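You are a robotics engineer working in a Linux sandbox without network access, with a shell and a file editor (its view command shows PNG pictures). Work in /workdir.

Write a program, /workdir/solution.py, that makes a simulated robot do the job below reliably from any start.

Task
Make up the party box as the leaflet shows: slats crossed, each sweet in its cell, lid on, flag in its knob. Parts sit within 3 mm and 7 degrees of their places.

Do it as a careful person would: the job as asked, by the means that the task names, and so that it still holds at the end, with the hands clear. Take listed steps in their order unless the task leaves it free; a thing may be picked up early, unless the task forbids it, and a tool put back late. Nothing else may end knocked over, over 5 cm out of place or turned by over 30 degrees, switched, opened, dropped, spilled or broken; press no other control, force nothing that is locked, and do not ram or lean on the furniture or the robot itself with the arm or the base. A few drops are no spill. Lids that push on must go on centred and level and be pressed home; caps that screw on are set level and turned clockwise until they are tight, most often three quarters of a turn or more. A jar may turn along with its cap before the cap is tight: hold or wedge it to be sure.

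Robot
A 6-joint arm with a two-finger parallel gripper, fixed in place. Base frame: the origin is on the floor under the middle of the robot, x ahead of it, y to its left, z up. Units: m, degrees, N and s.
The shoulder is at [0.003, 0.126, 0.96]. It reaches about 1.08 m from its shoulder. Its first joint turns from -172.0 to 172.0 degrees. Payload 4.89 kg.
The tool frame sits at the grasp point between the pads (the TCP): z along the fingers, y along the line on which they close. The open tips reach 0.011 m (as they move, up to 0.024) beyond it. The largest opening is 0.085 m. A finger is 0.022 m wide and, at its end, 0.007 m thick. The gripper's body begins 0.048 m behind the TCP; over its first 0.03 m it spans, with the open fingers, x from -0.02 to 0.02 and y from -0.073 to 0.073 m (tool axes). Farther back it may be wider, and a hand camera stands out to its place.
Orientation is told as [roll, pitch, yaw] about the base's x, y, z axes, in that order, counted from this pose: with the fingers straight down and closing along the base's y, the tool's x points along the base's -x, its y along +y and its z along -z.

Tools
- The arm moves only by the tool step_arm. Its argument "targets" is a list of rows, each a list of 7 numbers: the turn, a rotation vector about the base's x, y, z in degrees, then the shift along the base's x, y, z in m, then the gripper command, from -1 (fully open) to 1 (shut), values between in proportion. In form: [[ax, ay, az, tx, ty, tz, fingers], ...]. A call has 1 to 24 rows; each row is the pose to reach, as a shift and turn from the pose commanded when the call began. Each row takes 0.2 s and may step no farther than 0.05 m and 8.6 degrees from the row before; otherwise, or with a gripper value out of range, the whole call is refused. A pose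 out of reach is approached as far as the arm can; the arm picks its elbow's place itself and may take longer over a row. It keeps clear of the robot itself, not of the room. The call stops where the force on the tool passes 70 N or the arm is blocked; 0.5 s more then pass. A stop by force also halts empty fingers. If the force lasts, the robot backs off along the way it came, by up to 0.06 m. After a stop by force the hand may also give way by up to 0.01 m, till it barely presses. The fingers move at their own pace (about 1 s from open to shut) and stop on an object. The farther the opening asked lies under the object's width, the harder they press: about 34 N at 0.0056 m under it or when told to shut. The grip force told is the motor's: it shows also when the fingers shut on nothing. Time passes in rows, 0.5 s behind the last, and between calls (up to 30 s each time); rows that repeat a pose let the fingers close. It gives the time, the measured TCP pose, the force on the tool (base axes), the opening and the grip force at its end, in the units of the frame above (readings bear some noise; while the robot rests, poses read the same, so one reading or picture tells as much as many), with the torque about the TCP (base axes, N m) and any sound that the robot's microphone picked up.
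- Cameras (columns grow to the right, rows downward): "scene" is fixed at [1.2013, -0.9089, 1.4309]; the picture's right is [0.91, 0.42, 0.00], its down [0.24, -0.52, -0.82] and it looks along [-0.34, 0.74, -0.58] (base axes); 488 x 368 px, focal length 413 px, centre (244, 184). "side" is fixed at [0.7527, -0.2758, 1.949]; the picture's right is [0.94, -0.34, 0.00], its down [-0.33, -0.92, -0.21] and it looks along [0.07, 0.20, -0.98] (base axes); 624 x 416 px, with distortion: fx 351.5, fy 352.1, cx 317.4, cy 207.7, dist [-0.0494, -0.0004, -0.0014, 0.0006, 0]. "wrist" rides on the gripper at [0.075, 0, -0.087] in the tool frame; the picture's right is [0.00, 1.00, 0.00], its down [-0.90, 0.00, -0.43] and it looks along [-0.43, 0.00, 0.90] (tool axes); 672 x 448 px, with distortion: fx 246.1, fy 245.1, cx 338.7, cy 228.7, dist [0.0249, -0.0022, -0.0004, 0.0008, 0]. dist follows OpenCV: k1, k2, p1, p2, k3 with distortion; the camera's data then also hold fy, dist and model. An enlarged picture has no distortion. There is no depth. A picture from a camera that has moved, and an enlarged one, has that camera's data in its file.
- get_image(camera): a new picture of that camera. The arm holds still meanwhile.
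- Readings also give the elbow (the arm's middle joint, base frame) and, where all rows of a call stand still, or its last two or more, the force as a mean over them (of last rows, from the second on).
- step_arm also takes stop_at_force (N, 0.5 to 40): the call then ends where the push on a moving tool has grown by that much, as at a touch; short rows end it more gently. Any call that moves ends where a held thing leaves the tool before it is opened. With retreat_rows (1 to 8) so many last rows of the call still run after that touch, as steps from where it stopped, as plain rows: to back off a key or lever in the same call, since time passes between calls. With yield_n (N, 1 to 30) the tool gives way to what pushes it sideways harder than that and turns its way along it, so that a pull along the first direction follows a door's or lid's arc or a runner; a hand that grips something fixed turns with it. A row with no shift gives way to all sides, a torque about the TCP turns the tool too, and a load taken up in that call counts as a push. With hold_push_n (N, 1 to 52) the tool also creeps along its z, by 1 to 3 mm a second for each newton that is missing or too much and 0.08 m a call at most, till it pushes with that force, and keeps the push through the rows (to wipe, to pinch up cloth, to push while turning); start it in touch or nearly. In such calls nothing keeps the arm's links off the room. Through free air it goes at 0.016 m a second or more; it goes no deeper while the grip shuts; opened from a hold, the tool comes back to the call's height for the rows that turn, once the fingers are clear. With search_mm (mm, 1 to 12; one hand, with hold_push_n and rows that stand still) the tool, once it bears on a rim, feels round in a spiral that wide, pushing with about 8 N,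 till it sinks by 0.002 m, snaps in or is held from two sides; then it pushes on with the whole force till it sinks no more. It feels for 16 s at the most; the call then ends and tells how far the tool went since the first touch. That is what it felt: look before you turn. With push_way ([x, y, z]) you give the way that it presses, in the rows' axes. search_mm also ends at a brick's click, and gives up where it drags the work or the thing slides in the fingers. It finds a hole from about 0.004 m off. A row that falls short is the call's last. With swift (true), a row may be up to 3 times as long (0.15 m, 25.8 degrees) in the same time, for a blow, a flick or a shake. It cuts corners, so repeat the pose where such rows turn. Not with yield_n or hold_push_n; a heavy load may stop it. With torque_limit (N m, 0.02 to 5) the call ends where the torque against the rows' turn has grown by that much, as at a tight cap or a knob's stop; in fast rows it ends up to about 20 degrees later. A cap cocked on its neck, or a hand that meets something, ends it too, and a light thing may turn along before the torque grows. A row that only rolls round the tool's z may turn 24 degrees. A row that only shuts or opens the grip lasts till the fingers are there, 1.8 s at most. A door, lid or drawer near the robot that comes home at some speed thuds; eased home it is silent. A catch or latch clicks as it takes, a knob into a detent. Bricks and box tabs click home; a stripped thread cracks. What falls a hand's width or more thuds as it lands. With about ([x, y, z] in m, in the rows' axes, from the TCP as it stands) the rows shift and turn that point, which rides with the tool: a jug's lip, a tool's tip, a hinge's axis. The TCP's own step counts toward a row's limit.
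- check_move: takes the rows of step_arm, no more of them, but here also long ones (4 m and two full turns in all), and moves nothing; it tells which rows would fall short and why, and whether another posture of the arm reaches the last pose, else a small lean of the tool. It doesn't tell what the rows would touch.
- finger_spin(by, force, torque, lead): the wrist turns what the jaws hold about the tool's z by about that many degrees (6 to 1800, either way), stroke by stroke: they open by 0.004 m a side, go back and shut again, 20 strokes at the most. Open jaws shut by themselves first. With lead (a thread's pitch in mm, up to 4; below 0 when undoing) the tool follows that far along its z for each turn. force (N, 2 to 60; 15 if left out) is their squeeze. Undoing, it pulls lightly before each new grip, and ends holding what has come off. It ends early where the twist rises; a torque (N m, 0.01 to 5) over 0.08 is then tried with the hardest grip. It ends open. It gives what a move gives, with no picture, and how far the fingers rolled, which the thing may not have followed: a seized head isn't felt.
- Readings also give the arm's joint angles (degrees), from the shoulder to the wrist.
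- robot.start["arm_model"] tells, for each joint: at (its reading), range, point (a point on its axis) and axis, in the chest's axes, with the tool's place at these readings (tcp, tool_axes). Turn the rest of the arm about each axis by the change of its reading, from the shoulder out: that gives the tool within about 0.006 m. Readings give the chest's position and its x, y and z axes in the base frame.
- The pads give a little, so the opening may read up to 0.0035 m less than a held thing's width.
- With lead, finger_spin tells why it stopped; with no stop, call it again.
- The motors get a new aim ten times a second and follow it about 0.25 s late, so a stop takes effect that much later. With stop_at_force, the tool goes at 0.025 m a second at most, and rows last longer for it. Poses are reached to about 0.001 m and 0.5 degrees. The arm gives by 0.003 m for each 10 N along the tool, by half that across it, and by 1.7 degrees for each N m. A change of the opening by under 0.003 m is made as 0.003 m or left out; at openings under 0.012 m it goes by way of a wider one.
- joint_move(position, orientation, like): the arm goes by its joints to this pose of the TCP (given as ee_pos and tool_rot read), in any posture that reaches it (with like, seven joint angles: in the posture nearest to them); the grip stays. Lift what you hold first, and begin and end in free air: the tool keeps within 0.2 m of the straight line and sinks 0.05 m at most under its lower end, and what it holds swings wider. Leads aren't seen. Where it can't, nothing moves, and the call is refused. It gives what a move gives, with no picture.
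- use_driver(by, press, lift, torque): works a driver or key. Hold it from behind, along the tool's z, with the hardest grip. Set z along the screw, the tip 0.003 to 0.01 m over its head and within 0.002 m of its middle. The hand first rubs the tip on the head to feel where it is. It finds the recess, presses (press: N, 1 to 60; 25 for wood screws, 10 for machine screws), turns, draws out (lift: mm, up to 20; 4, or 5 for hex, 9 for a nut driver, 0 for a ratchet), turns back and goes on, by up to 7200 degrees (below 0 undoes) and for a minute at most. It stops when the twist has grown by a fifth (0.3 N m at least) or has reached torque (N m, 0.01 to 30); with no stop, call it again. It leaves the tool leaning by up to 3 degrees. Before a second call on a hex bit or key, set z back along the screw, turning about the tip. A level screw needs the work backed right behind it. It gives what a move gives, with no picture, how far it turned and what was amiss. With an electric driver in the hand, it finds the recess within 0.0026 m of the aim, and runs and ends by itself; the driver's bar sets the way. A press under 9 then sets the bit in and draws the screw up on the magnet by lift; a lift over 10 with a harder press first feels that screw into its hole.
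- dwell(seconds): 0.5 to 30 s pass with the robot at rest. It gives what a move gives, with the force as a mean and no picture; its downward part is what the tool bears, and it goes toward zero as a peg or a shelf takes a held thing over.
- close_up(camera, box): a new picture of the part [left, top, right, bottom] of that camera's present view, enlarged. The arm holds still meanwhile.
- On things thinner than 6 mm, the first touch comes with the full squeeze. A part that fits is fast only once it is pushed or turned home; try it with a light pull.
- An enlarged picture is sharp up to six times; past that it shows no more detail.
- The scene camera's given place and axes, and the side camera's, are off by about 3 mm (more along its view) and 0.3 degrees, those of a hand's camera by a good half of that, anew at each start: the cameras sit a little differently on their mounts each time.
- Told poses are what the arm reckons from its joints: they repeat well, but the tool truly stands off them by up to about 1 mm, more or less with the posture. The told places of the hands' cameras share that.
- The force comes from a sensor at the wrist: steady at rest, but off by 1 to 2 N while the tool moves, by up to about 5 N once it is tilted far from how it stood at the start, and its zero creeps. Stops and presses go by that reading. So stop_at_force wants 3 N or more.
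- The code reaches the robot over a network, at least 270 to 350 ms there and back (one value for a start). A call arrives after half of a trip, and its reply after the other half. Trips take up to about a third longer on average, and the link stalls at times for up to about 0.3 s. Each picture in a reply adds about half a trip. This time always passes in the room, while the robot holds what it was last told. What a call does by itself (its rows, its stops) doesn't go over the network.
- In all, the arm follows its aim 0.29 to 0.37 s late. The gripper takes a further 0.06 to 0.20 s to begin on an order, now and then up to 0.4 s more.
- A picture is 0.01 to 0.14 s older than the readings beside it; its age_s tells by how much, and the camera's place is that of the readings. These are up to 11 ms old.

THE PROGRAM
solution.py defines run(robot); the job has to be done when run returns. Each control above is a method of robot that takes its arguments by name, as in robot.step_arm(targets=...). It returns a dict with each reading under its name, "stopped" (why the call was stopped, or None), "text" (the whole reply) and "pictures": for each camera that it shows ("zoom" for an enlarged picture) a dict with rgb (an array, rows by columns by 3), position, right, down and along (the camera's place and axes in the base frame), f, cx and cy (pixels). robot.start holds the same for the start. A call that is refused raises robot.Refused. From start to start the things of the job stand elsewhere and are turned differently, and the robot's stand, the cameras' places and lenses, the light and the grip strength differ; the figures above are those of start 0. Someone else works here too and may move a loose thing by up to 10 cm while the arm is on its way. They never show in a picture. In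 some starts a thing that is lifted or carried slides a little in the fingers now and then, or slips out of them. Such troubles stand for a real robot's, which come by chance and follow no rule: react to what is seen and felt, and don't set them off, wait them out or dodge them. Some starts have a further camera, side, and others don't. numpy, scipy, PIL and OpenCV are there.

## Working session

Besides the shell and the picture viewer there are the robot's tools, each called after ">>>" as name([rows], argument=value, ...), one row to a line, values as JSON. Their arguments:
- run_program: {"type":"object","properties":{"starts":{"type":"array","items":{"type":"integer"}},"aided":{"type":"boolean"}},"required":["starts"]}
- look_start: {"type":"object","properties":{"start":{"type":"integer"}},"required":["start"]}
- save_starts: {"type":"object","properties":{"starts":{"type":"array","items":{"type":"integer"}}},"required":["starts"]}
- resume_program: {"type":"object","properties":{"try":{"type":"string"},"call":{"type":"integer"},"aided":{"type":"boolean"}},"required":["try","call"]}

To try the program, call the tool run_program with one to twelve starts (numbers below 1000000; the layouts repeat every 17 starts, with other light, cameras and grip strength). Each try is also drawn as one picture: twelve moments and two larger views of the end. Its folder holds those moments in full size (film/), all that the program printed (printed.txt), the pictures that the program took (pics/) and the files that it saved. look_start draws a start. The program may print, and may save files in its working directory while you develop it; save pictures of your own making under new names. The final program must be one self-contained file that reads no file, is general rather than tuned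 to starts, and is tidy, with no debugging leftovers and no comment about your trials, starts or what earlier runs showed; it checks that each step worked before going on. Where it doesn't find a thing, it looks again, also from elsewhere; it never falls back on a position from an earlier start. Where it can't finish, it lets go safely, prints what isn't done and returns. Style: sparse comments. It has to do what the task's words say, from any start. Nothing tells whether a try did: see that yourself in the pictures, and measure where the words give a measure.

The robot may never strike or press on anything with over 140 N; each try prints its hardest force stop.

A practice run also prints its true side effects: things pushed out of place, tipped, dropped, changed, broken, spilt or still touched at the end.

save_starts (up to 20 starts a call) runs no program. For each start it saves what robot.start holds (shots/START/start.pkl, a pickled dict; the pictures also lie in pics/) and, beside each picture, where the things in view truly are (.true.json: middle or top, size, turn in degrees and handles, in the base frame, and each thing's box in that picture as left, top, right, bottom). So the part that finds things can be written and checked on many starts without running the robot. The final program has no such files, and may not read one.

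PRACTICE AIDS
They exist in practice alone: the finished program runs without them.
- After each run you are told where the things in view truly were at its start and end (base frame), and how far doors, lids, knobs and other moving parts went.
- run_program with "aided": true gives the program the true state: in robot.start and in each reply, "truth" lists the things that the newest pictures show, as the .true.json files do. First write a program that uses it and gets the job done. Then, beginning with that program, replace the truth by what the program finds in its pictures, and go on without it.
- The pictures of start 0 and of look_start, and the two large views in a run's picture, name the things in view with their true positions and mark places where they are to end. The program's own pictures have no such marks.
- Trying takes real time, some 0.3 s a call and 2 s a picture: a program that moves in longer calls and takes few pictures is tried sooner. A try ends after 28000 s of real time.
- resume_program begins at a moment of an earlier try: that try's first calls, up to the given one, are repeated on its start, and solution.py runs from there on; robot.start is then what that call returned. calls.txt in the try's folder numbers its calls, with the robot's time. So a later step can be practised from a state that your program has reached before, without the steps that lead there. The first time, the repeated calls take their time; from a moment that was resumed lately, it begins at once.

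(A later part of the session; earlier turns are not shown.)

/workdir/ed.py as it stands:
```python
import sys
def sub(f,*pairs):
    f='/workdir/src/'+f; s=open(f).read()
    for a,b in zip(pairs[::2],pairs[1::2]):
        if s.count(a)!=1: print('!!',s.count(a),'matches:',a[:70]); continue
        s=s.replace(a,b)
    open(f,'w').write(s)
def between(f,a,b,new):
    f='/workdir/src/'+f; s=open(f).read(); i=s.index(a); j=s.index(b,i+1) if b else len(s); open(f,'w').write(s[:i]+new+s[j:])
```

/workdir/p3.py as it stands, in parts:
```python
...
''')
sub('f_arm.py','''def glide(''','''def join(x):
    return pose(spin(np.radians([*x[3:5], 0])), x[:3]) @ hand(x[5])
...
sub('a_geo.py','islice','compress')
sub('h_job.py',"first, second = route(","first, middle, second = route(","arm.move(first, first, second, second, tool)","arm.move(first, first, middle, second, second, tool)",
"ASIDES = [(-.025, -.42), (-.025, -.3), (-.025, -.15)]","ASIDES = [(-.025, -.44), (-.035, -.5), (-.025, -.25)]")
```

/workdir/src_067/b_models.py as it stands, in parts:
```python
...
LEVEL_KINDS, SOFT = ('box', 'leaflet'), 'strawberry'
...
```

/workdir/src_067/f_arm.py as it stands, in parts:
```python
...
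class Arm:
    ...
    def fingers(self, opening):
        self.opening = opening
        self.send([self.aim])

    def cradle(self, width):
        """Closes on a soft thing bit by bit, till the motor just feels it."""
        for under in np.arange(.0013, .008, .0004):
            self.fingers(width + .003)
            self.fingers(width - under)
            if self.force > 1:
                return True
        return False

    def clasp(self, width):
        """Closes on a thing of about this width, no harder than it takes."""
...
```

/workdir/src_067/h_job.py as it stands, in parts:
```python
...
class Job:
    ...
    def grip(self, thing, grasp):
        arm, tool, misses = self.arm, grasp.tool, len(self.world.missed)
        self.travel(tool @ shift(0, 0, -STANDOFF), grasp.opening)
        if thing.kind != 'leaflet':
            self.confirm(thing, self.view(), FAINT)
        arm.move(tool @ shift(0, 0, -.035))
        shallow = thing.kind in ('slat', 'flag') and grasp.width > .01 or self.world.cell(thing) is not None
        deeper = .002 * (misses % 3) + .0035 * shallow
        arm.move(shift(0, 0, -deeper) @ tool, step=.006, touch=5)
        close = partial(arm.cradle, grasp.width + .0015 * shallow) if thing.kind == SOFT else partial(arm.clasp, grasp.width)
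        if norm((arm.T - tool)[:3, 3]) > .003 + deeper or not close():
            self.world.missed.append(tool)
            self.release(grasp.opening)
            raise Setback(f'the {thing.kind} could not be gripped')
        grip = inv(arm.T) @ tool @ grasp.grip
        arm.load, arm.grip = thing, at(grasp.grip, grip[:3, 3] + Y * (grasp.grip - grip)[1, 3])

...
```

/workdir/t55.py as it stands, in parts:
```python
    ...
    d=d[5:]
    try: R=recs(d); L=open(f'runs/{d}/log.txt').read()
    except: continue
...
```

```bash
cd /workdir; cat probe2.sh; cat src/z_dev.py; ls runs | tail -30; sed -n 1,80p src/b_models.py
```

```text
#!/bin/bash
cd /workdir; cat src/[a-y]_*.py > solution.py; cat >> solution.py <<EOP
def run(robot):
    def f(w): return robot.step_arm(targets=[[0,0,0,0,0,0,1-2*w/WIDEST]])
    for a,b,n in $1:
        L=[]
        for k in range(n):
            f(a); r=f(b); L.append((r['grip_width'],r['grip_force'],bool(r['stopped'])))
            if len(L)>2 and b<.0351 and max(x[1] for x in L[-3:])<.6: break
        L=np.array(L); print(a,b,len(L),'w %.4f sd %.4f'%(L[:,0].mean(),L[:,0].std()),'F %.1f sd %.1f'%(L[:,1].mean(),L[:,1].std()),'left',np.flatnonzero(L[:,2]),'first/last',L[:5,1],L[-5:,1])
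        if len(L)<n: break
EOP


# ---- dev harness
import pickle, time, traceback
np.set_printoptions(precision=4, suppress=True, linewidth=200)
MAXCALLS=1300
class D: w0=time.time(); t0=time.process_time(); truth=None; calls=0; time=0; recs=[]; job=None; lines=[]
def log(*a):
    D.lines.append(f'[{D.calls}] '+' '.join(str(x) for x in a)); open('log.txt','w').write('\n'.join(D.lines)+'\n')
OFF={'lid':.0335,'flag':.0425,'box':.016,'leaflet':.133}
def err(t):
    T=D.truth['things'] if isinstance(D.truth,dict) else D.truth or []
    c=[o for o in T if t.kind in o['name'] and 'yaw' in o]
    if not c: return f'{t.kind[:5]} m{t.match:.2f}'
    p=apply(t.T,np.array([0,0,OFF.get(t.kind,0)])); o=min(c,key=lambda o:norm(p-o['centre']))
    yaw=f" y{wrap(heading(t.T[:3,0])-o['yaw'],SYMMETRY.get(t.kind,90)):.1f}" if t.kind not in CELLS else ''
    return f"{t.kind[:5]} e{','.join('%.1f'%x for x in (p-o['centre'])*1000)}{yaw} t{t.tilt:.0f}/{o.get('tilt',0)} m{t.match:.2f}"
class Proxy:
    def __init__(s,r): s.r=r; s.start=r.start; s.Refused=r.Refused
    def __getattr__(s,n):
        def f(**k):
            if D.calls>MAXCALLS: raise Abort()
            r=getattr(s.r,n)(**k); D.calls+=1
            if r.get('truth') and r.get('pictures'): D.truth=r['truth']
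            if r.get('stopped') and 'changed by' not in r['stopped']: log('STOP',r['stopped'][:160 if 'block' in r['stopped'] else 60])
            D.last=r; D.time=r.get('time_s',D.time)
            if r.get('ft_force') and norm(r['ft_force'])>9: log('FORCE',r['ft_force'],r['ee_pos'])
            return r
        return f
def state():
    J=D.job; W=J.world; A=J.arm
    return dict(call=D.calls,T=A.T,width=A.width,mount=A.mount,truth=D.truth,board=W and W.board.T,done=W and set(W.done),home=J.home,
        things=W and [(t.kind,t.T,t.notches) for t in W.things],fixed=W and [(t.kind,t.T,t.corners) for t in W.fixed],load=A.load and W.things.index(A.load),grip=A.grip)
def hook(cls,name,after=None,before=None):
    f=getattr(cls,name)
    def g(s,*a,**k):
        if before: before(s,*a)
        try: r=f(s,*a,**k)
        except Setback as e:
            if not hasattr(e,'told'): e.told=1; log('SETBACK in',name,e,[err(x) for x in a if isinstance(x,Thing)])
            raise
        if after: after(s,r,*a)
        return r
    setattr(cls,name,g)
def tag(p):
    sg=lambda T:np.degrees(np.arcsin(-T[2,0])); put=p.goal.T@inv(p.grasp.grip)
    return f"== {p.thing.kind} {p.thing.p.round(3)} T{p.thing.tilt:.0f} -> {p.goal.seat} {p.goal.T[:3,3].round(3)} yaw {split(p.grasp.tool)[5]:.0f},{split(put)[5]:.0f} tilt {sg(p.grasp.tool):.0f},{sg(put):.0f} w{p.grasp.width} c{p.cost:.1f} t={D.time:.0f}"
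def toff(J,t,k):
    T=D.truth['things'] if isinstance(D.truth,dict) else D.truth or []
    b=[o for o in T if 'box' in o['name'] and 'yaw' in o]; c=[o for o in T if t.kind in o['name'] and 'yaw' in o]
    if not b or not c: return ''
    p=apply(t.T,np.array([0,0,OFF.get(t.kind,0)])); o=min(c,key=lambda o:norm(p-o['centre']))
    S=at(turn(Z,wrap(b[0]['yaw'],90)),b[0]['centre'])@shift(0,0,-.016)@SEATS[k][1]@shift(0,0,OFF.get(t.kind,0))
    return ' TRUE '+','.join('%.1f'%x for x in (o['centre']-S[:3,3])*1000)
def offs(J,t):
    W=J.world; k=min((k for k in range(15) if SEATS[k][0]==t.kind),key=lambda k:norm(W.seat(k)[:3,3]-t.p)); return f"{err(t)} off{k}:"+','.join('%.1f'%x for x in (t.p-W.seat(k)[:3,3])*1000)+toff(J,t,k)
hook(Arm,'view',lambda s,r,*a:D.recs.append(state()))
hook(Job,'carry_out',before=lambda s,p:log(tag(p)))
hook(Job,'inspect',lambda s,r,t:t in s.world.boxed() or log(' insp',err(t),f'n{t.notches:.1f}' if t.kind=='slat' else ''))
hook(Job,'centre',before=lambda s,t:log('== centre',t.kind))
hook(Job,'inspect_box',lambda s,r,ts:log(' box',err(s.world.one('box')),*[offs(s,t) for t in ts]))
hook(Job,'straighten',before=lambda s,t:log('== straighten T%.1f'%t.tilt))
hook(Job,'plant',lambda s,r,t:log(' plant',r,D.last['ft_force']))
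hook(Job,'grip',lambda s,r,t,g:log(' pick',err(t),'w',s.arm.width,D.last['grip_force']))
def pre(s,*a): D.g=s.arm.grip
hook(Job,'sight',lambda s,r,seat:log(' sight',err(s.arm.load),'d',((s.arm.grip-D.g)[:3,3]*1000).round(1),'%.1f'%np.degrees(cv2.Rodrigues((s.arm.grip@inv(D.g))[:3,:3])[0][1,0]),err(s.world.one('lid' if seat==FLAG else 'box'))),pre)
hook(Job,'lift',lambda s,r:s.arm.load.kind==SOFT and log(' lift',s.arm.width,s.arm.force))
hook(Arm,'fingers',lambda s,r,w:s.force>1.5 and log(' fing %.4f'%w,s.width,s.force))
hook(Job,'lower',lambda s,r,*a:log(' lower %.1f'%(r*1000),D.last['ft_force']))
hook(World,'survey',lambda s,r,v:log('survey',len(s.things),' | '.join(f'{t.kind[:4]} {t.match:.2f}'+(f' T{t.tilt:.0f}' if 8<t.tilt<172 else '') for t in s.things)))
hook(Job,'calibrate',lambda s,r:log('calib',((s.arm.mount-MOUNT)[:3,3]*1000).round(1),'board z %.4f'%s.world.board.p[2],err(s.world.one('box'))))
for n in ('survey','advance','travel'): hook(Job,n)
class Abort(BaseException): pass
def print(*a):
    if 'Starting' in a[0] and not isinstance(a[1],Setback): log('BUG',' / '.join(traceback.format_exception(a[1])[-3:]).replace('\n',' '))
    if 'Starting' not in a[0]: __builtins__['print'](*a) if isinstance(__builtins__,dict) else __builtins__.print(*a)
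def bo(s):
    D.backs=getattr(D,'backs',0)+1
    pickle.dump(D.recs,open('recs.pkl','wb'))
    if D.backs>MAXBACK: raise Abort()
MAXBACK=14
DROP={}
_travel=Job.travel
def travel2(s,tool,*a):
    A=s.arm
    if not hasattr(D,'rng'): D.rng=np.random.default_rng(int(sum(p['rgb'].sum() for k,p in s.robot.start['pictures'].items() if k=='scene'))+SALT)
    if A.load and D.fresh:
        D.fresh=False
        if D.rng.random()<DROP.get(A.load.kind,DROP.get('sweet',0) if A.load.kind in CELLS else 0):
            c=route(s.world,A.aim,tool,A.width,(A.load,A.grip)); P=glide([A.aim,*c,tool],.02,7); k=D.rng.integers(len(P))
            A.move(*P[:k+1]); log('INJECT drop',A.load.kind,A.T[:3,3].round(3)); A.fingers(A.width+.012)
    return _travel(s,tool,*a)
Job.travel=travel2; SALT=0; D.fresh=False
hook(Job,'carry_out',before=lambda s,p:setattr(D,'fresh',True))
hook(Job,'prop_up',before=lambda s,t:log('== prop',err(t)))
hook(Job,'drag',before=lambda s,t:log('== drag',err(t)))
hook(Job,'back_off',before=bo)
_init=Job.__init__
def init(s,r): D.job=s; _init(s,r)
Job.__init__=init
_run=run
def run(robot):
    try: _run(Proxy(robot))
    except (Exception,Abort): log(traceback.format_exc())
    log('END',sorted(D.job.world.done),'t',D.time,'cpu %.0f'%(time.process_time()-D.t0)); pickle.dump(D.recs,open('recs.pkl','wb'))
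058_start54
059_start52
059_start54
059_start57
059_start59
059_start63
059_start67
060_start67
066_start124
066_start130
066_start161
066_start67
066_start73
066_start74
067_start204
067_start206
067_start210
067_start212
067_start214
068_start205
068_start207
068_start209
068_start211
068_start213
068_start217
069_start209
070_start209
071_start209
072_start209
073_start209
# ---------------------------------------------------------------- shapes

class Part:
    """A convex solid that shows the given colours (none: clear)."""

    def __init__(self, points, colours=''):
        self.points, self.colours = np.array(points, float), tuple(colours.split())
        self.contents = ()
        self.centre = self.points.mean(0)
        self.hull = hull = ConvexHull(self.points)
        self.planes = np.unique(hull.equations.round(7), axis=0)
        edges = [(np.delete(hull.simplices[f], k), (f, g))
                 for f in range(len(hull.simplices)) for k, g in enumerate(hull.neighbors[f])
                 if g > f and hull.equations[f, :3] @ hull.equations[g, :3] < .9999]
        self.ends = self.points[np.array([e for e, _ in edges])]
        self.sides = np.array([s for _, s in edges])
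        self.beads = np.unique(self.wire(.004).round(5), axis=0)

    def distance(self, points):
        heights = points @ self.planes[:, :3].T + self.planes[:, 3]
        if len(self.planes) == 6:
            return norm(np.maximum(heights, 0), axis=1) + np.minimum(heights.max(1), 0)
        return heights.max(1)

    def entry(self, eye, rays):
        """How far along each ray from the eye the solid begins; inf for a miss."""
        height = self.planes[:, :3] @ eye + self.planes[:, 3]
        rate = rays @ self.planes[:, :3].T
        t = -height / np.where(abs(rate) < 1e-12, 1e-12, rate)
        first, last = np.where(rate < 0, t, 0).max(1), np.where(rate >= 0, t, np.inf).min(1)
        return np.where(first < last, first, np.inf)

    def outline(self, eye, step):
        """Points on the silhouette, about step radians apart, and the outward normals there."""
        facing = self.hull.equations @ np.append(eye, 1) > 0
        ends = self.ends[facing[self.sides[:, 0]] != facing[self.sides[:, 1]]]
        across = np.cross(unit(ends[:, 0] - eye), unit(ends[:, 1] - eye))
        marks = np.append(0, np.cumsum(norm(across, axis=1)))
        count = int(np.clip(marks[-1] / step, 8, 120)) if len(ends) else 0
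        s = (np.arange(count) + .5) * marks[-1] / max(count, 1)
        k = np.searchsorted(marks, s) - 1
        points = ends[k, 0] + (ends[k, 1] - ends[k, 0]) * ((s - marks[k]) / np.diff(marks)[k])[:, None]
        normals = unit(across[k])
        return points, normals * np.sign(((points - self.centre) * normals).sum(1))[:, None]

    def wire(self, step):
        return np.vstack([np.linspace(a, b, int(norm(b - a) / step) + 2) for a, b in self.ends])

    def scatter(self, count):
        corners = self.points[self.hull.simplices]
        area = norm(np.cross(corners[:, 1] - corners[:, 0], corners[:, 2] - corners[:, 0]), axis=1)
        k = RNG.choice(len(area), count, p=area / area.sum())
        return np.einsum('ni,nij->nj', RNG.dirichlet([1, 1, 1], count), corners[k]), self.hull.equations[k, :3]


def block(xs, ys, zs, colours='', T=np.eye(4)):
    return Part(apply(T, np.array(list(product(xs, ys, zs)))), colours)


def lathe(profile, colours, sides=20):
    angles = np.arange(sides) * 2 * np.pi / sides
    return Part([(r * np.cos(a), r * np.sin(a), z) for r, z in profile for a in angles], colours)


def ring(inner, outer, zs, colours):
    return [block((inner, outer), (-outer, outer), zs, colours, turn(Z, a)) for a in (0, 90, 180, 270)]


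def both(half):
    return -half, half


def sweet(cup, filling):
    if filling == 'fudge':
        body = lathe([(.0154, -.012), (.0154, .0155)], filling)
    else:
        body = lathe([(.0158 * np.cos(a), .0006 + .0158 * np.sin(a)) for a in np.linspace(-.6, 1.45, 9)], filling)
    case = lathe([(.0135, -.017), (.0186, -.003)], cup)
    case.contents = body.colours
    return [body, case]
```

```bash
cd /workdir; grep -H " lift " runs/0[3-6]*/log.txt | awk '{print $1,$3,$4}' | sed 's/runs\///; s/\/log.txt//' | tail -80; echo; grep -H "stayed behind\|strawberry could not" runs/0[3-6]*/log.txt | cut -c1-140 | tail -20
```

```text
049_start35:[465] 0.036 1.3
049_start39:[469] 0.0367 0.3
049_start40:[408] 0.0364 1.0
049_start46:[443] 0.036 1.7
052_start36:[133] in lift
052_start36:[388] in lift
052_start36:[446] in lift
052_start47:[137] in lift
052_start47:[247] in lift
052_start47:[781] in lift
055_start35:[64] in lift
055_start35:[341] in lift
055_start39:[337] 0.0365 0.6
055_start39:[411] 0.0312 5.1
055_start46:[329] 0.036 1.7
055_start46:[403] 0.0317 6.4
055_start46:[433] in lift
055_start46:[484] 0.0356 0.3
055_start46:[501] 0.036 1.9
055_start46:[739] 0.0317 5.0
055_start46:[770] in lift
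055_start46:[799] in lift
055_start46:[848] in lift
055_start46:[876] 0.0324 4.9
055_start46:[893] 0.0364 0.4
055_start46:[910] 0.0364 0.1
055_start46:[927] 0.0364 0.1
055_start46:[969] 0.0364 0.0
055_start46:[986] in lift
055_start46:[1019] 0.036 1.6
055_start47:[338] 0.0364 0.7
055_start47:[421] in lift
055_start47:[449] 0.0304 6.1
055_start47:[485] in lift
055_start47:[520] in lift
055_start47:[553] in lift
055_start47:[588] in lift
055_start47:[621] in lift
055_start47:[655] in lift
055_start47:[689] in lift
055_start47:[722] 0.0316 0.0
055_start47:[739] in lift
055_start47:[772] in lift
055_start47:[806] 0.0349 0.8
055_start47:[1120] in lift
055_start47:[1149] 0.03 3.8
055_start47:[1194] in lift
055_start47:[1258] in lift
055_start47:[1287] in lift
055_start47:[1357] in lift
055_start47:[1403] in lift
056_start35:[340] 0.0364 0.2
056_start51:[307] 0.0361 0.9
056_start53:[331] 0.0364 0.1
056_start53:[376] 0.036 1.6
056_start54:[280] 0.0355 0.4
056_start58:[302] 0.0367 0.0
056_start59:[322] 0.0365 1.1
056_start61:[320] 0.0364 0.1
056_start64:[332] 0.0357 0.9
059_start54:[278] 0.036 1.2
059_start57:[480] 0.036 1.6
059_start59:[502] in lift
059_start59:[606] 0.0355 2.1
059_start63:[149] in lift
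059_start63:[553] 0.0356 0.9
059_start63:[655] 0.0356 1.3
059_start63:[676] 0.036 1.1
059_start67:[173] in lift
059_start67:[584] 0.036 1.6
066_start124:[372] in lift
066_start124:[443] in lift
066_start124:[950] 0.0355 1.5
066_start130:[133] in lift
066_start130:[327] 0.036 1.1
066_start161:[389] 0.036 1.2
066_start67:[64] in lift
066_start67:[335] 0.0356 2.5
066_start73:[347] 0.0349 1.9
066_start74:[410] 0.0364 0.9

runs/055_start35/log.txt:[341] SETBACK in lift the strawberry stayed behind []
runs/055_start46/log.txt:[433] SETBACK in lift the strawberry stayed behind []
runs/055_start46/log.txt:[770] SETBACK in lift the strawberry stayed behind []
runs/055_start46/log.txt:[799] SETBACK in lift the strawberry stayed behind []
runs/055_start46/log.txt:[986] SETBACK in lift the strawberry stayed behind []
runs/055_start47/log.txt:[485] SETBACK in lift the strawberry stayed behind []
runs/055_start47/log.txt:[520] SETBACK in lift the strawberry stayed behind []
runs/055_start47/log.txt:[553] SETBACK in lift the strawberry stayed behind []
runs/055_start47/log.txt:[588] SETBACK in lift the strawberry stayed behind []
runs/055_start47/log.txt:[621] SETBACK in lift the strawberry stayed behind []
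runs/055_start47/log.txt:[655] SETBACK in lift the strawberry stayed behind []
runs/055_start47/log.txt:[689] SETBACK in lift the strawberry stayed behind []
runs/055_start47/log.txt:[739] SETBACK in lift the strawberry stayed behind []
runs/055_start47/log.txt:[772] SETBACK in lift the strawberry stayed behind []
runs/055_start47/log.txt:[1120] SETBACK in lift the strawberry stayed behind []
runs/055_start47/log.txt:[1194] SETBACK in lift the strawberry stayed behind []
runs/055_start47/log.txt:[1258] SETBACK in lift the strawberry stayed behind []
runs/055_start47/log.txt:[1287] SETBACK in lift the strawberry stayed behind []
runs/055_start47/log.txt:[1357] SETBACK in lift the strawberry stayed behind []
runs/055_start47/log.txt:[1403] SETBACK in lift the strawberry stayed behind []
```

```bash
cd /workdir; sed -n 80,160p src/b_models.py; ls runs/068_start209; cat runs/068_start209/printed.txt; sed -n 445,480p runs/068_start209/calls.txt | cut -c1-260
```

```text
    return [body, case]


LEAFLET_TOP, LEAFLET_LEAN = (-.048, 0, .265), 28.6
LEVEL_KINDS, SOFT = ('box', 'leaflet'), 'strawberry'
SHAPES = {
    'board': [block((-.16, .1627), both(.437), (-.0001, 0), 'teal'), block(both(.165), both(.44), (-.012, 0))],
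    'box': [block(both(.0962), both(.0962), (0, .0055), 'wood')]
           + ring(.084, .0892, (.0055, .029), 'wood') + ring(.084, .0873, (.029, .032), 'wood'),
    'slat': [block(both(.0835), both(.0015), (-.012, 0), 'yellow')]
            + [block(xs, both(.0015), (0, .012), 'yellow') for xs in ((-.0835, -.0302), both(.0258), (.0302, .0835))],
    'chocolate': sweet('yellow', 'dark'),
    'coconut': sweet('blue', 'white'),
    'strawberry': sweet('white', 'pink'),
    'fudge': sweet('red', 'fudge'),
    'lid': [lathe([(.012, .0445), (.012, .0675)], 'wood'), block(both(.094), both(.094), (.042, .0445))]
           + ring(.0905, .094, (0, .043), 'wood red blue green orange')
           + ring(.0939, .0941, (.014, .030), 'red blue green orange'),
    'flag': [Part([(s * x, y, z) for x, z in ((0, .0815), (.017, .0815), (.017, .0405), (0, .0532)) for y in both(.0021)], 'red')
             for s in (-1, 1)]
            + [lathe([(.002, 0), (.002, .054)], 'wood', 8), block(both(.0187), both(.0019), (.0815, .085), 'wood')],
    'stand': [lathe([(.014, 0), (.014, .018)], 'wood fudge')],
    'rack': [block((x - .006, x + .006), both(.009), (-.012, -.0045), 'wood') for x in both(.065)],
    'leaflet': [block(both(.0015), both(.21), (-.296, 0), 'paper', shift(*LEAFLET_TOP) @ turn(Y, -LEAFLET_LEAN)),
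                block(both(.0965), both(.21), (0, .005))],
}


def fingertip(width):
    """How far the fingertips reach beyond the TCP at this opening."""
    return np.sqrt(.057 ** 2 - (width / 2 - .005) ** 2) - .0317


@lru_cache(maxsize=None)
def gripper(width):
    h, t = width / 2, fingertip(width)
    finger = ([(.011, y, z) for y in (h, h + .0066) for z in (t, t - .0375)],
              [(.007, h + .005, t - .006), (.007, h + .011, t - .006), (.0135, h + .031, t - .048), (.0135, h + .001, t - .042)],
              [(.0135, h + .032, t - .048), (.0195, h + .001, t - .04), (.0195, .008, -.075), (.0135, .071, -.085), (.0135, .06, -.095)])
    parts = [Part([(a * x, s * y, z) for x, y, z in link for a in (-1, 1)], 'dark') for link in finger for s in (-1, 1)]
    body = Part([(a * x, s * y, z) for x, y, z in ((.032, .02, -.0625), (.03, .042, -.08), (.0375, .03, -.14))
                 for a in (-1, 1) for s in (-1, 1)], 'dark')
    camera = Part(lathe([(.016, -.03), (.033, -.012), (.033, .012), (.016, .03)], '', 8).points + (.078, 0, -.098))
    collar = Part([(a * x, s * y, z) for x, y in ((.058, .03), (.03, .058)) for z in (-.086, -.14) for a in (-1, 1) for s in (-1, 1)])
    return parts + [body, camera, collar]


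class Thing:
    def __init__(self, kind, T, parts=None):
        self.kind, self.T, self.parts = kind, T, parts or SHAPES[kind]
        self.corners = np.vstack([part.points for part in self.parts])
        self.low, self.high = self.corners.min(0), self.corners.max(0)
        self.middle = (self.low + self.high) / 2
        self.radius = norm(self.corners - self.middle, axis=1).max()
        self.match = self.notches = 0.0
        self.inspected, self.nudges = False, 0

    @property
    def p(self):
        return self.T[:3, 3]

    @property
    def tilt(self):
        return angle(self.T[:3, 2], Z)

    @property
    def beads(self):
        return np.vstack([part.beads for part in self.parts])

    def distance(self, points, within=.02):
        """Distance of the points from the surface; beyond `within` only a lower bound."""
        local = apply(inv(self.T), points)
        gap = np.maximum(self.low - local, local - self.high).max(-1)
        near = gap < within
        if near.any():
            gap[near] = np.min([part.distance(local[near]) for part in self.parts], axis=0)
        return gap


calls.txt
film
film.png
pics
printed.txt
solution.py
Starting over from what is there: it slipped out of the fingers
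Starting over from what is there: the chocolate is not where it was
Starting over from what is there: it slipped out of the fingers
The party box is made up.
445 1231.9 s get_image
446 1237.7 s step_arm
447 1238.0 s get_image
448 1244.1 s step_arm
449 1246.2 s step_arm
450 1246.5 s get_image
451 1251.4 s step_arm
452 1251.6 s get_image
453 1253.0 s step_arm
454 1255.4 s step_arm
455 1256.8 s step_arm
456 1258.1 s step_arm
457 1259.5 s step_arm
458 1260.9 s step_arm
459 1262.3 s step_arm
460 1263.6 s step_arm
461 1265.0 s step_arm
462 1267.0 s step_arm
463 1268.4 s step_arm
464 1270.0 s step_arm
465 1271.3 s step_arm
466 1272.7 s step_arm
467 1274.1 s step_arm
468 1275.5 s step_arm
469 1276.8 s step_arm
470 1278.2 s step_arm
471 1280.5 s step_arm
472 1280.9 s get_image
473 1285.3 s step_arm
474 1285.7 s get_image
475 1288.1 s step_arm
476 1290.9 s step_arm
477 1292.3 s step_arm
478 1293.8 s step_arm
479 1295.2 s step_arm
480 1297.1 s step_arm
```

```bash
cd /workdir; python - <<'EOF'
from ed import sub
sub('f_arm.py',
'''    def cradle(self, width):
        """Closes on a soft thing bit by bit, till the motor just feels it."""
        for under in np.arange(.0013, .008, .0004):
            self.fingers(width + .003)
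            self.fingers(width - under)
            if self.force > 1:
                return True
        return False
''',
'''    def cradle(self, width, doubt):
        """Closes on a soft thing bit by bit till the motor just feels it, but by no more than its width is in doubt."""
        for under in np.arange(.0013, min(.0023 + doubt, .008), .0003):
            self.fingers(width + .003)
            self.fingers(width - under)
            if self.force > .7:
                break
        return True
''')
sub('h_job.py',
'''        close = partial(arm.cradle, grasp.width + .0015 * shallow) if thing.kind == SOFT else partial(arm.clasp, grasp.width)
''',
'''        cradle = partial(arm.cradle, grasp.width + .0015 * shallow, .004 * shallow + .0012 * misses)
        close = cradle if thing.kind == SOFT else partial(arm.clasp, grasp.width)
''')
EOF
diff -r src src_067; cat src/e_world.py
```

```text
diff -r src/f_arm.py src_067/f_arm.py
94,96c94,96
<     def cradle(self, width, doubt):
<         """Closes on a soft thing bit by bit till the motor just feels it, but by no more than its width is in doubt."""
<         for under in np.arange(.0013, min(.0023 + doubt, .008), .0003):
---
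>     def cradle(self, width):
>         """Closes on a soft thing bit by bit, till the motor just feels it."""
>         for under in np.arange(.0013, .008, .0004):
99,101c99,101
<             if self.force > .7:
<                 break
<         return True
---
>             if self.force > 1:
>                 return True
>         return False
diff -r src/h_job.py src_067/h_job.py
150,151c150
<         cradle = partial(arm.cradle, grasp.width + .0015 * shallow, .004 * shallow + .0012 * misses)
<         close = cradle if thing.kind == SOFT else partial(arm.clasp, grasp.width)
---
>         close = partial(arm.cradle, grasp.width + .0015 * shallow) if thing.kind == SOFT else partial(arm.clasp, grasp.width)
# ---------------------------------------------------------------- what lies where

CELLS = {'chocolate': [(1, 1), (1, -1), (-1, 1), (-1, -1)], 'coconut': [(1, 0), (-1, 0)],
         'strawberry': [(0, 0)], 'fudge': [(0, 1), (0, -1)]}
FLOOR = .0055
SEATS = [('slat', shift(x, 0, FLOOR + .012) @ turn(Z, 90)) for x in (.028, -.028)] \
    + [('slat', shift(0, y, FLOOR + .012) @ turn(X, 180)) for y in (.028, -.028)] \
    + [(kind, shift(.056 * i, .056 * j, FLOOR + .017)) for kind in CELLS for i, j in CELLS[kind]] \
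    + [('lid', shift(0, 0, FLOOR)), ('flag', shift(0, 0, .0545) @ turn(Z, 90))]
LID, FLAG = 13, 14
COUNTS = {'leaflet': 1, 'box': 1, 'lid': 1, 'flag': 1, 'slat': 4, **{kind: len(CELLS[kind]) for kind in CELLS}}
RESTS = {'slat': (0, 0, 0, 90, 90, 60, 120), 'flag': (0, 90, 90), **{kind: (0, 0, 0, 70, 70, 108, 108, 140, 180) for kind in CELLS}}
SYMMETRY = {'slat': 180, 'flag': 180, 'lid': 90}
TABLE_GUESS = .74
FAINT, PLAUSIBLE, SURE = .17, .38, .55
TRUST = 1.3  # the better odds of a thing that is seen in its own seat


def search(world, kind, views, seeds):
    """Likely poses: pins the shape to pixels of its colours in the ways it can rest, then climbs from the best."""
    poses, count = [], 8000 // len(views)
    for view, (colours, rows) in product(views, skin(kind)):
        pixels = np.argwhere(view.map(colours) * view.open > .5)[:, ::-1]
        if not len(pixels):
            continue
        rays = view.rays(pixels[RNG.integers(len(pixels), size=count)])
        T = np.tile(np.eye(4), (count, 1, 1))
        rolls = RNG.choice((0, 0, 90), count) * (kind == 'flag')
        turns = np.c_[rolls, RNG.choice(RESTS.get(kind, [0]), count), RNG.uniform(0, 360, count)]
        T[:, :3, :3] = Rotation.from_euler('zxz', turns, degrees=True).as_matrix()
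        pins = np.einsum('nij,nj->ni', T[:, :3, :3], rows[RNG.integers(len(rows), size=count), :3])
        height = -(T[:, 2, :3] @ Thing(kind, T[0]).corners.T).min(1)
        if kind not in LEVEL_KINDS:
            height += RNG.uniform(0, .045, count) * (RNG.random(count) < .3)
        for _ in range(3):
            z = world.floor(T[:, :3, 3]) + height + pins[:, 2]
            T[:, :3, 3] = view.eye + rays * ((z - view.eye[2]) / np.minimum(rays[:, 2], -.05))[:, None] - pins
        poses.append(T[world.on_table(T[:, :3, 3])])
    if not poses:
        return []
    poses = np.concatenate(poses)
    for count, kept in ((24, 4000), (100, 2000)):
        score = likeness(kind, poses, views, count=count)
        if kind in CELLS:
            score -= np.mean([likeness(kind, shift(*aside) @ poses, views, count=8) for aside in product(both(.027), repeat=2)], axis=0)
        poses = poses[np.argsort(-score)[:kept]]
    found = []
    while len(poses) and len(found) < seeds:
        found.append(climb(kind, poses[0], views, world.floor))
        apart = norm(poses[:, :3, 3] - poses[0, :3, 3], axis=1) > .015
        poses = poses[apart & (Thing(kind, found[-1]).distance(poses[:, :3, 3]) > .008)]
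    return found


def overlap(thing, other, gap):
    points = np.vstack([rows[:60, :3] for _, rows in skin(thing.kind)])
    return np.mean(other.distance(apply(thing.T, points)) < gap)


def notch(slat, views):
    """Turns the slat's frame so that z points out of its notches, adding to the evidence so far."""
    points = apply(slat.T, np.array([(x, 0, z) for z in both(.0075) for x in both(.028)]))
    evidence = min(slat.notches, .7)
    for view in views:
        cell = view.cell(view.project(points))
        sight = abs(unit(points[:2] - view.eye) @ slat.T[:3, :3])
        weight = np.clip(3 * sight[:, 1] - sight[:, 0] - .5, 0, 1) * view.open[cell][:2] * view.open[cell][2:]
        yellow = view.map(('yellow',))[cell]
        evidence += weight @ (yellow[:2] - yellow[2:])
    if evidence < 0:
        slat.T = slat.T @ turn(X, 180)
    slat.notches = abs(evidence)


def slide(slat, views, others):
    """Shifts the slat along its length to where the pictures show the most of it."""
    along = np.arange(-145, 146) / 1000
    points = apply(slat.T, np.array(list(product(along, [0], (-.009, -.003, .003, .009)))))
    shown = np.full(len(points), np.inf)
    for view in views:
        cell = view.cell(view.project(points))
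        seen = (view.open[cell] > 0) & ~view.screened(points, [t for t in others if t.kind not in ('slat', 'rack')])
        shown[seen] = np.minimum(shown, view.map(('yellow',))[cell])[seen]
    score = np.where(shown < np.inf, np.minimum(shown, .4) - .15, 0).reshape(len(along), -1).sum(1)
    slat.T = slat.T @ shift(along[83:-83][np.argmax(np.convolve(score, np.ones(167), 'valid') - abs(along[83:-83]) * 100)])


def patches(views, colour, height, size):
    """Level patches of this colour at least size cm wide, each as its points, the largest first."""
    grid = np.stack(np.meshgrid(np.arange(.2, 1.5, .01), np.arange(-1.2, 1.2, .01), [height]), -1)[:, :, 0]
    cells = [view.cell(view.project(grid)) for view in views]
    seen = sum(view.open[cell] for view, cell in zip(views, cells))
    shown = sum(view.open[cell] * view.map((colour,))[cell] for view, cell in zip(views, cells))
    count, labels = cv2.connectedComponents(cv2.morphologyEx((shown > .55 * seen).astype(np.uint8), cv2.MORPH_OPEN, np.ones((size, size))))
    return sorted((grid[labels == k] for k in range(1, count)), key=len, reverse=True)


def find_board(views):
    neutralise(views)
    found = patches(views, 'teal', TABLE_GUESS + .012, 2)
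    if not found or len(found[0]) < 300:
        return None
    points = np.vstack([p for p in found if len(p) > 20 and norm(p.mean(0) - found[0].mean(0)) < .6])
    corners = cv2.boxPoints(cv2.minAreaRect(points[:, :2].astype(np.float32)))
    middle, across = corners.mean(0), min(corners[1] - corners[0], corners[2] - corners[1], key=norm)
    T = at(turn(Z, heading(across * np.sign(across @ middle))), (*middle, points[0, 2]))
    return fit(Thing('board', T), views, slack=(.02, .02, .01, 0, 0, 3), reaches=(20, 10, 4, 2))


def find_leaflet(board, views):
    """The pose beside the board at which the most paper shows on the leaflet's face and the least around it."""
    grid = np.array(list(product([0], np.arange(-.24, .241, .02), np.arange(-.326, .031, .02))))
    inside = (abs(grid[:, 1]) < .21) & (abs(grid[:, 2] + .148) < .148)
    face = apply(shift(*LEAFLET_TOP) @ turn(Y, -LEAFLET_LEAN), grid)
    best = board.T @ shift(-.29, -.2, -.012)
    for steps, counts in (((.02, .03, 6), (4, 15, 3)), ((.005, .008, 1.5), (4, 3, 3))):
        offsets = product(*(step * np.arange(-count, count + 1) for step, count in zip(steps, counts)))
        poses = np.array([best @ shift(x, y) @ turn(Z, yaw) for x, y, yaw in offsets])
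        score = 0
        for view in views:
            cell = view.cell(view.project(spread(poses, face)))
            paper = view.map(('paper',))[cell]
            score += (view.open[cell] * np.where(inside, paper - .3, -paper)).sum(1)
        best = poses[np.argmax(score)]
    return best


class World:
    def __init__(self, board):
        self.board, self.things, self.fixed, self.done = board, [], [], set()
        self.gain = np.ones(3)
        self.refuted, self.missed = [], []  # things that proved not to be there; tool poses that failed to grip

    @property
    def table(self):
        return self.board.p[2] - .012

    @property
    def rim(self):
        return self.one('box').p[2] + .032

    def all(self, kind):
        return [t for t in self.things + self.fixed if t.kind == kind]

    def one(self, kind):
        return next(iter(self.all(kind)), None)

    def around(self, *without):
        return [t for t in self.things + self.fixed if t not in without]

    def floor(self, points):
        z = np.where((abs(apply(inv(self.board.T), points)[..., :2]) < (.167, .442)).all(-1), self.board.p[2], self.table)
        for box in self.all('box'):
            z = np.where((abs(apply(inv(box.T), points)[..., :2]) < .084).all(-1), box.p[2] + FLOOR, z)
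        return z

    def on_table(self, points):
        within = norm((points - BASE)[..., :2], axis=-1) < 1.22
        return within & (abs(apply(inv(self.board.T), points)[..., :2]) < (.38, .575)).all(-1)

    def rise(self, thing):
        """How far the thing's lowest point is above what it would lie on."""
        return apply(thing.T, thing.corners)[:, 2].min() - self.floor(thing.p)

    def credit(self, thing):
        """The thing's match, marked down if it would hang in the air or be where it can't."""
        points = apply(thing.T, thing.beads)
        borne = self.rise(thing) < .009 or any(t.distance(points).min() < .008 for t in self.all('box') + self.all('lid'))
        taken = self.all('leaflet') + self.all('cloth') + [t for t in self.refuted if t.kind == thing.kind]
        return thing.match * (1 if borne else .7) * (.6 if any(overlap(thing, t, .004) > .2 for t in taken) else 1)

    def boxed(self):
        """The things that are in or on the box."""
        box = self.one('box')
        return [t for t in self.things if t is not box and (abs(apply(inv(box.T) @ t.T, t.beads)[:, :2]) < .086).all(1).any()]

    def seat(self, number):
        kind, T = SEATS[number]
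        T = self.one('box').T @ T
        return at(T, (*self.one('lid').p[:2], T[2, 3])) if kind == 'flag' and self.one('lid') else T

    def occupant(self, number, tolerance, lenient):
        kind = SEATS[number][0]
        for thing in self.all(kind):
            error = inv(self.seat(number)) @ thing.T
            twist = wrap(heading(error[:3, 0]), SYMMETRY.get(kind, 1))
            near = norm(error[:2, 3]) < tolerance + .0006 * (lenient or thing.nudges > 1) and abs(error[2, 3]) < .0035
            if near and angle(error[:3, 2], Z) < 6 and abs(twist) < 5.5:
                return thing

    def groove(self, slat):
        """The seat that the slat seems to stand in, whichever way up."""
        for number in range(4) if self.one('box') else ():
            corners = apply(inv(self.seat(number)) @ slat.T, np.array(list(product(both(.08), [0], both(.012)))))
            if (abs(abs(corners) - (.08, 0, .012)) < (.012, .003, .009)).all():
                return number

    def cell(self, sweet):
        """The centre of the cell that the sweet has sunk into."""
        if sweet.kind in CELLS and self.done >= set(range(4)):
            for number in range(4, LID):
                if (abs(apply(inv(self.seat(number)), sweet.p)) < (.02, .02, .006)).all():
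                    return self.seat(number)[:3, 3]

    def covered(self):
        return self.done >= set(range(LID)) and (LID in self.done or self.one('lid') in self.boxed())

    def settle(self, thing):
        """Lays the thing flat on the floor if it nearly lies so."""
        up = thing.T[:3, :3] @ unit(np.round(thing.T[2, :3]))
        flat = Thing(thing.kind, at(pose(spin(np.cross(up, Z))) @ thing.T, thing.p))
        flat.T = shift(0, 0, -self.rise(flat)) @ flat.T
        near = norm(apply(flat.T, flat.corners) - apply(thing.T, thing.corners), axis=1).max() < .0028
        if near:
            thing.T = flat.T
        return near

    def measure(self, thing, views, others=None):
        """Refines the thing's pose, taking it to rest flat where it nearly does."""
        others, kind = others or self.around(thing), thing.kind
        if kind in CELLS:
            self.measure_sweet(thing, views, others)
        elif kind == 'slat':
            self.measure_slat(thing, views, others)
        elif kind in LEVEL_KINDS:
            thing.T = at(level(thing.T), (*thing.p[:2], self.board.p[2] if kind == 'box' else self.table))
            fit(thing, views, others, (.01, .01, .0005, 0, 0, 5), reaches=(12, 6, 4, 2, 2), blur=.1)
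        else:
            fit(thing, views, others)
            if (kind == 'lid' or thing.tilt > 60) and self.settle(thing):
                fit(thing, views, others, (.003, .003, .0003, 0, 0, 2), reaches=(3, 2))
        return thing

    def measure_slat(self, slat, views, others):
        number = self.groove(slat)
        if number not in self.done or self.seated_match(number, views, others) < SURE:
            fit(slat, views, others, reaches=(6, 4))
            slide(slat, views, others)
            fit(slat, views, others, reaches=(4, 2, 2))
            number = number if self.groove(slat) is None else self.groove(slat)
            if number is None or self.seated_match(number, views, others) < .92 * slat.match:
                if self.settle(slat):
                    fit(slat, views, others, (.003, .003, .0003, 0, 0, 2), reaches=(3, 2))
                return notch(slat, views)
        slat.match = self.seated_match(number, views, others)
        if number in self.done | {2, 3}:
            slat.T = self.seat(number)
        else:
            slat.T = self.seat(number) @ turn(X, 180 * (slat.tilt > 90))
            notch(slat, views)

    def seated_match(self, number, views, others):
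        slat = fit(Thing('slat', self.seat(number)), views, others, (.0005, .0005, .0005, 0, 0, .3), reaches=(2,))
        return slat.match * (TRUST if number in self.done else 1)

    def measure_sweet(self, thing, views, others):
        fit(thing, views, others, reaches=(6, 4))
        height = self.floor(thing.p) + .017
        resting = abs(thing.p[2] - height) < .009
        if resting:
            ray = thing.p - np.mean([view.eye for view in views], axis=0)
            thing.T = shift(*ray * (height - thing.p[2]) / ray[2]) @ thing.T
        lying = np.array([at(turn(Z, yaw) @ turn(Y, tilt), thing.p) for tilt in (45, 70, 108, 140, 175) for yaw in range(0, 360, 20)])
        lying = lying[np.argsort(-likeness(thing.kind, lying, views))[:2]]
        slack = (.005, .005, .0007 if resting else .005)
        options = [fit(Thing(thing.kind, T), views, others, (*slack, tilt, tilt, tilt), reaches=(4, 2, 2))
                   for T, tilt in ((shift(*thing.p), 0), (thing.T, 10), (lying[0], 10), (lying[1], 10))]
        seats = {number for box in self.all('box') for number, (kind, T) in enumerate(SEATS)
                 if kind == thing.kind and norm((box.T @ T)[:3, 3] - options[0].p) < .008}
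        upright = TRUST if seats & self.done else 1.05
        best = max(options, key=lambda t: t.match * (upright if t.tilt < .01 else 1 if t.tilt > 55 else .85))
        thing.T, thing.match = best.T, best.match * (TRUST if seats else 1)

    def move_box(self, T):
        """Notes that the box, with what is in it, stands at T or a quarter turn from that."""
        box = self.one('box')
        T = T @ turn(Z, 90 * round(heading(T[:3, :3].T @ box.T[:3, 0]) / 90))
        for thing in self.boxed():
            if thing.kind not in ('lid', 'flag'):
                thing.T = T @ inv(box.T) @ thing.T
        box.T = T

    def track_box(self, views):
        """Measures the box again; a lid that is down around it tells where it is."""
        box, lid = self.one('box'), self.one('lid')
        if not self.covered():
            seen = self.measure(copy(box), views, self.around(box))
            if seen.match < PLAUSIBLE:
                raise Setback('the box is not where it was')
            self.move_box(seen.T)
        elif self.measure(lid, views).tilt < 1.5 and abs(lid.p[2] - box.p[2] - FLOOR) < .002:
            if LID in self.done or norm(lid.p - box.p) < .02:
                self.move_box(at(level(lid.T), (*lid.p[:2], box.p[2])))

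    def locate(self, kind, views, guesses, count):
        """Up to count things of this kind, the most convincing first."""
        known = [t for t in self.things if t.kind != 'box' or kind == 'lid']
        options, found = [self.measure(Thing(kind, T), views) for T in guesses], []
        for skipped in (None, known, known, []):
            sure = [t for t in found if self.credit(t) > SURE]
            if len(sure) == count:
                break
            if skipped is not None:
                rest = [view.without(skipped + sure) for view in views]
                options += [self.measure(Thing(kind, T), views) for T in search(self, kind, rest, count - len(sure) + 2)]
            found = []
            for thing in sorted(options, key=self.credit, reverse=True):
                if thing.match > PLAUSIBLE and self.rise(thing) > -.012 and self.on_table(thing.p) and len(found) < count \
                        and all(overlap(thing, t, .006) < .4 for t in found):
                    found.append(thing)
        return found

    def screen(self, view):
        """Takes the colour cast out of the view and keeps it from mistaking the cloth or the room for parts."""
        view.balance(self.gain)
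        for cloth in self.all('cloth'):
            view.blank(cloth)
        table = Thing('table', self.board.T, [block((-.38, .39), both(.59), (-.013, -.012), 'grey')])
        view.open &= cv2.dilate(view.cover([table, *self.things]), np.ones((21, 21)))
        return view

    def renew(self, kind, views):
        """Finds the things of this kind anew; the leaflet, the box and a lid on it are not given up for lost."""
        before, self.things = self.all(kind), [t for t in self.things if t.kind != kind]
        guesses = [t.T for t in before] + [box.T @ T for box in self.all('box') for k, T in SEATS if k == kind]
        if kind == 'leaflet':
            found = [self.measure(Thing(kind, T), views) for T in guesses + [find_leaflet(self.board, views)]]
            found = [t for t in found if t.match >= max(PLAUSIBLE, *(t.match for t in found))][:1]
        else:
            found = self.locate(kind, views, guesses, COUNTS[kind])
        for thing, old in product(found, before):
            if norm(thing.T - old.T) < .1 and norm(thing.p - old.p) < .005:
                thing.notches = max(thing.notches, old.notches)
        if kind != 'box':
            self.things += found or (before if kind == 'leaflet' or kind == 'lid' and LID in self.done else [])
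        elif before or found:
            self.things += before or [Thing(kind, at(self.board.T, found[0].p))]
            if found and (found[0].match > SURE or norm(found[0].p - self.one('box').p) < .13):
                self.move_box(found[0].T)

    def survey(self, views):
        first, self.gain = not self.things, neutralise(views)
        if first:
            self.board = find_board(views) or self.board
            self.fixed = [Thing('cloth', np.eye(4), [Part([(x, y, self.table + z) for x, y, _ in patch for z in (0, .11)], 'yellow')])
                          for patch in patches(views, 'yellow', self.table + .047, 5)
                          if self.on_table(patch).any() and np.mean(self.floor(patch)) < self.table + .006]
        for kind in COUNTS:
            if kind in ('leaflet', 'lid', 'flag') or not self.covered():
                self.renew(kind, views)
            if kind == 'leaflet':
                views = [self.screen(view) for view in views]
        sweets = [t for t in self.things if t.kind in CELLS]
        self.things = [t for t in self.things if t not in sweets or all(o.match <= t.match or norm(o.p - t.p) > .02 for o in sweets)]
        if first:
            self.fixed += [Thing('rack', at(level(t.T), (*t.p[:2], self.board.p[2] + .012)))
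                           for t in self.all('slat') if abs(t.tilt - 90) > 70]
            self.fixed += [Thing('stand', shift(*t.p[:2], self.board.p[2])) for t in self.all('flag') if t.tilt < 20]
```

```bash
cd /workdir; python - <<'EOF'
from ed import sub
sub('f_arm.py',
'''            if self.force > .7:
                break
        return True
''',
'''            if self.force > .7:
                break
''')
sub('h_job.py',
'''        cradle = partial(arm.cradle, grasp.width + .0015 * shallow, .004 * shallow + .0012 * misses)
        close = cradle if thing.kind == SOFT else partial(arm.clasp, grasp.width)
        if norm((arm.T - tool)[:3, 3]) > .003 + deeper or not close():
''',
'''        arrived = norm((arm.T - tool)[:3, 3]) < .003 + deeper
        if arrived and thing.kind == SOFT:
            arm.cradle(grasp.width + .0015 * shallow, .004 * shallow + .0012 * misses)
        elif not (arrived and arm.clasp(grasp.width)):
''')
EOF
diff -r src src_067; ./mk.sh final; md5sum solution.py; awk 'length>140' solution.py | wc -l; python -m pyflakes solution.py 2>&1 | head; grep -n "open(\|pickle\|truth" solution.py | head; head -30 solution.py; rm -rf src_074; cp -r src src_074
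```

```text
diff -r src/f_arm.py src_067/f_arm.py
94,96c94,96
<     def cradle(self, width, doubt):
<         """Closes on a soft thing bit by bit till the motor just feels it, but by no more than its width is in doubt."""
<         for under in np.arange(.0013, min(.0023 + doubt, .008), .0003):
---
>     def cradle(self, width):
>         """Closes on a soft thing bit by bit, till the motor just feels it."""
>         for under in np.arange(.0013, .008, .0004):
99,100c99,101
<             if self.force > .7:
<                 break
---
>             if self.force > 1:
>                 return True
>         return False
diff -r src/h_job.py src_067/h_job.py
150,153c150,151
<         arrived = norm((arm.T - tool)[:3, 3]) < .003 + deeper
<         if arrived and thing.kind == SOFT:
<             arm.cradle(grasp.width + .0015 * shallow, .004 * shallow + .0012 * misses)
<         elif not (arrived and arm.clasp(grasp.width)):
---
>         close = partial(arm.cradle, grasp.width + .0015 * shallow) if thing.kind == SOFT else partial(arm.clasp, grasp.width)
>         if norm((arm.T - tool)[:3, 3]) > .003 + deeper or not close():
1819 solution.py
f7dccf692b188a84134b8c2805155a98  solution.py
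0
python3.13: No module named pyflakes
"""Makes up the party box: slats crossed, sweets in their cells, lid on, flag in its knob."""
from collections import namedtuple
from contextlib import suppress
from copy import copy
from functools import lru_cache, partial
from itertools import compress, product

import cv2
import numpy as np
from numpy.linalg import inv, norm
from scipy.spatial import ConvexHull
from scipy.spatial.transform import Rotation

X, Y, Z = np.eye(3)
RNG = np.random.default_rng(0)


class Setback(Exception):
    """A step did not work; the scene has to be looked at afresh."""


# ---------------------------------------------------------------- poses (4 x 4 matrices)

def pose(R, p=(0, 0, 0)):
    T = np.eye(4)
    T[:3, :3], T[:3, 3] = R, p
    return T


def shift(x=0.0, y=0.0, z=0.0):
```

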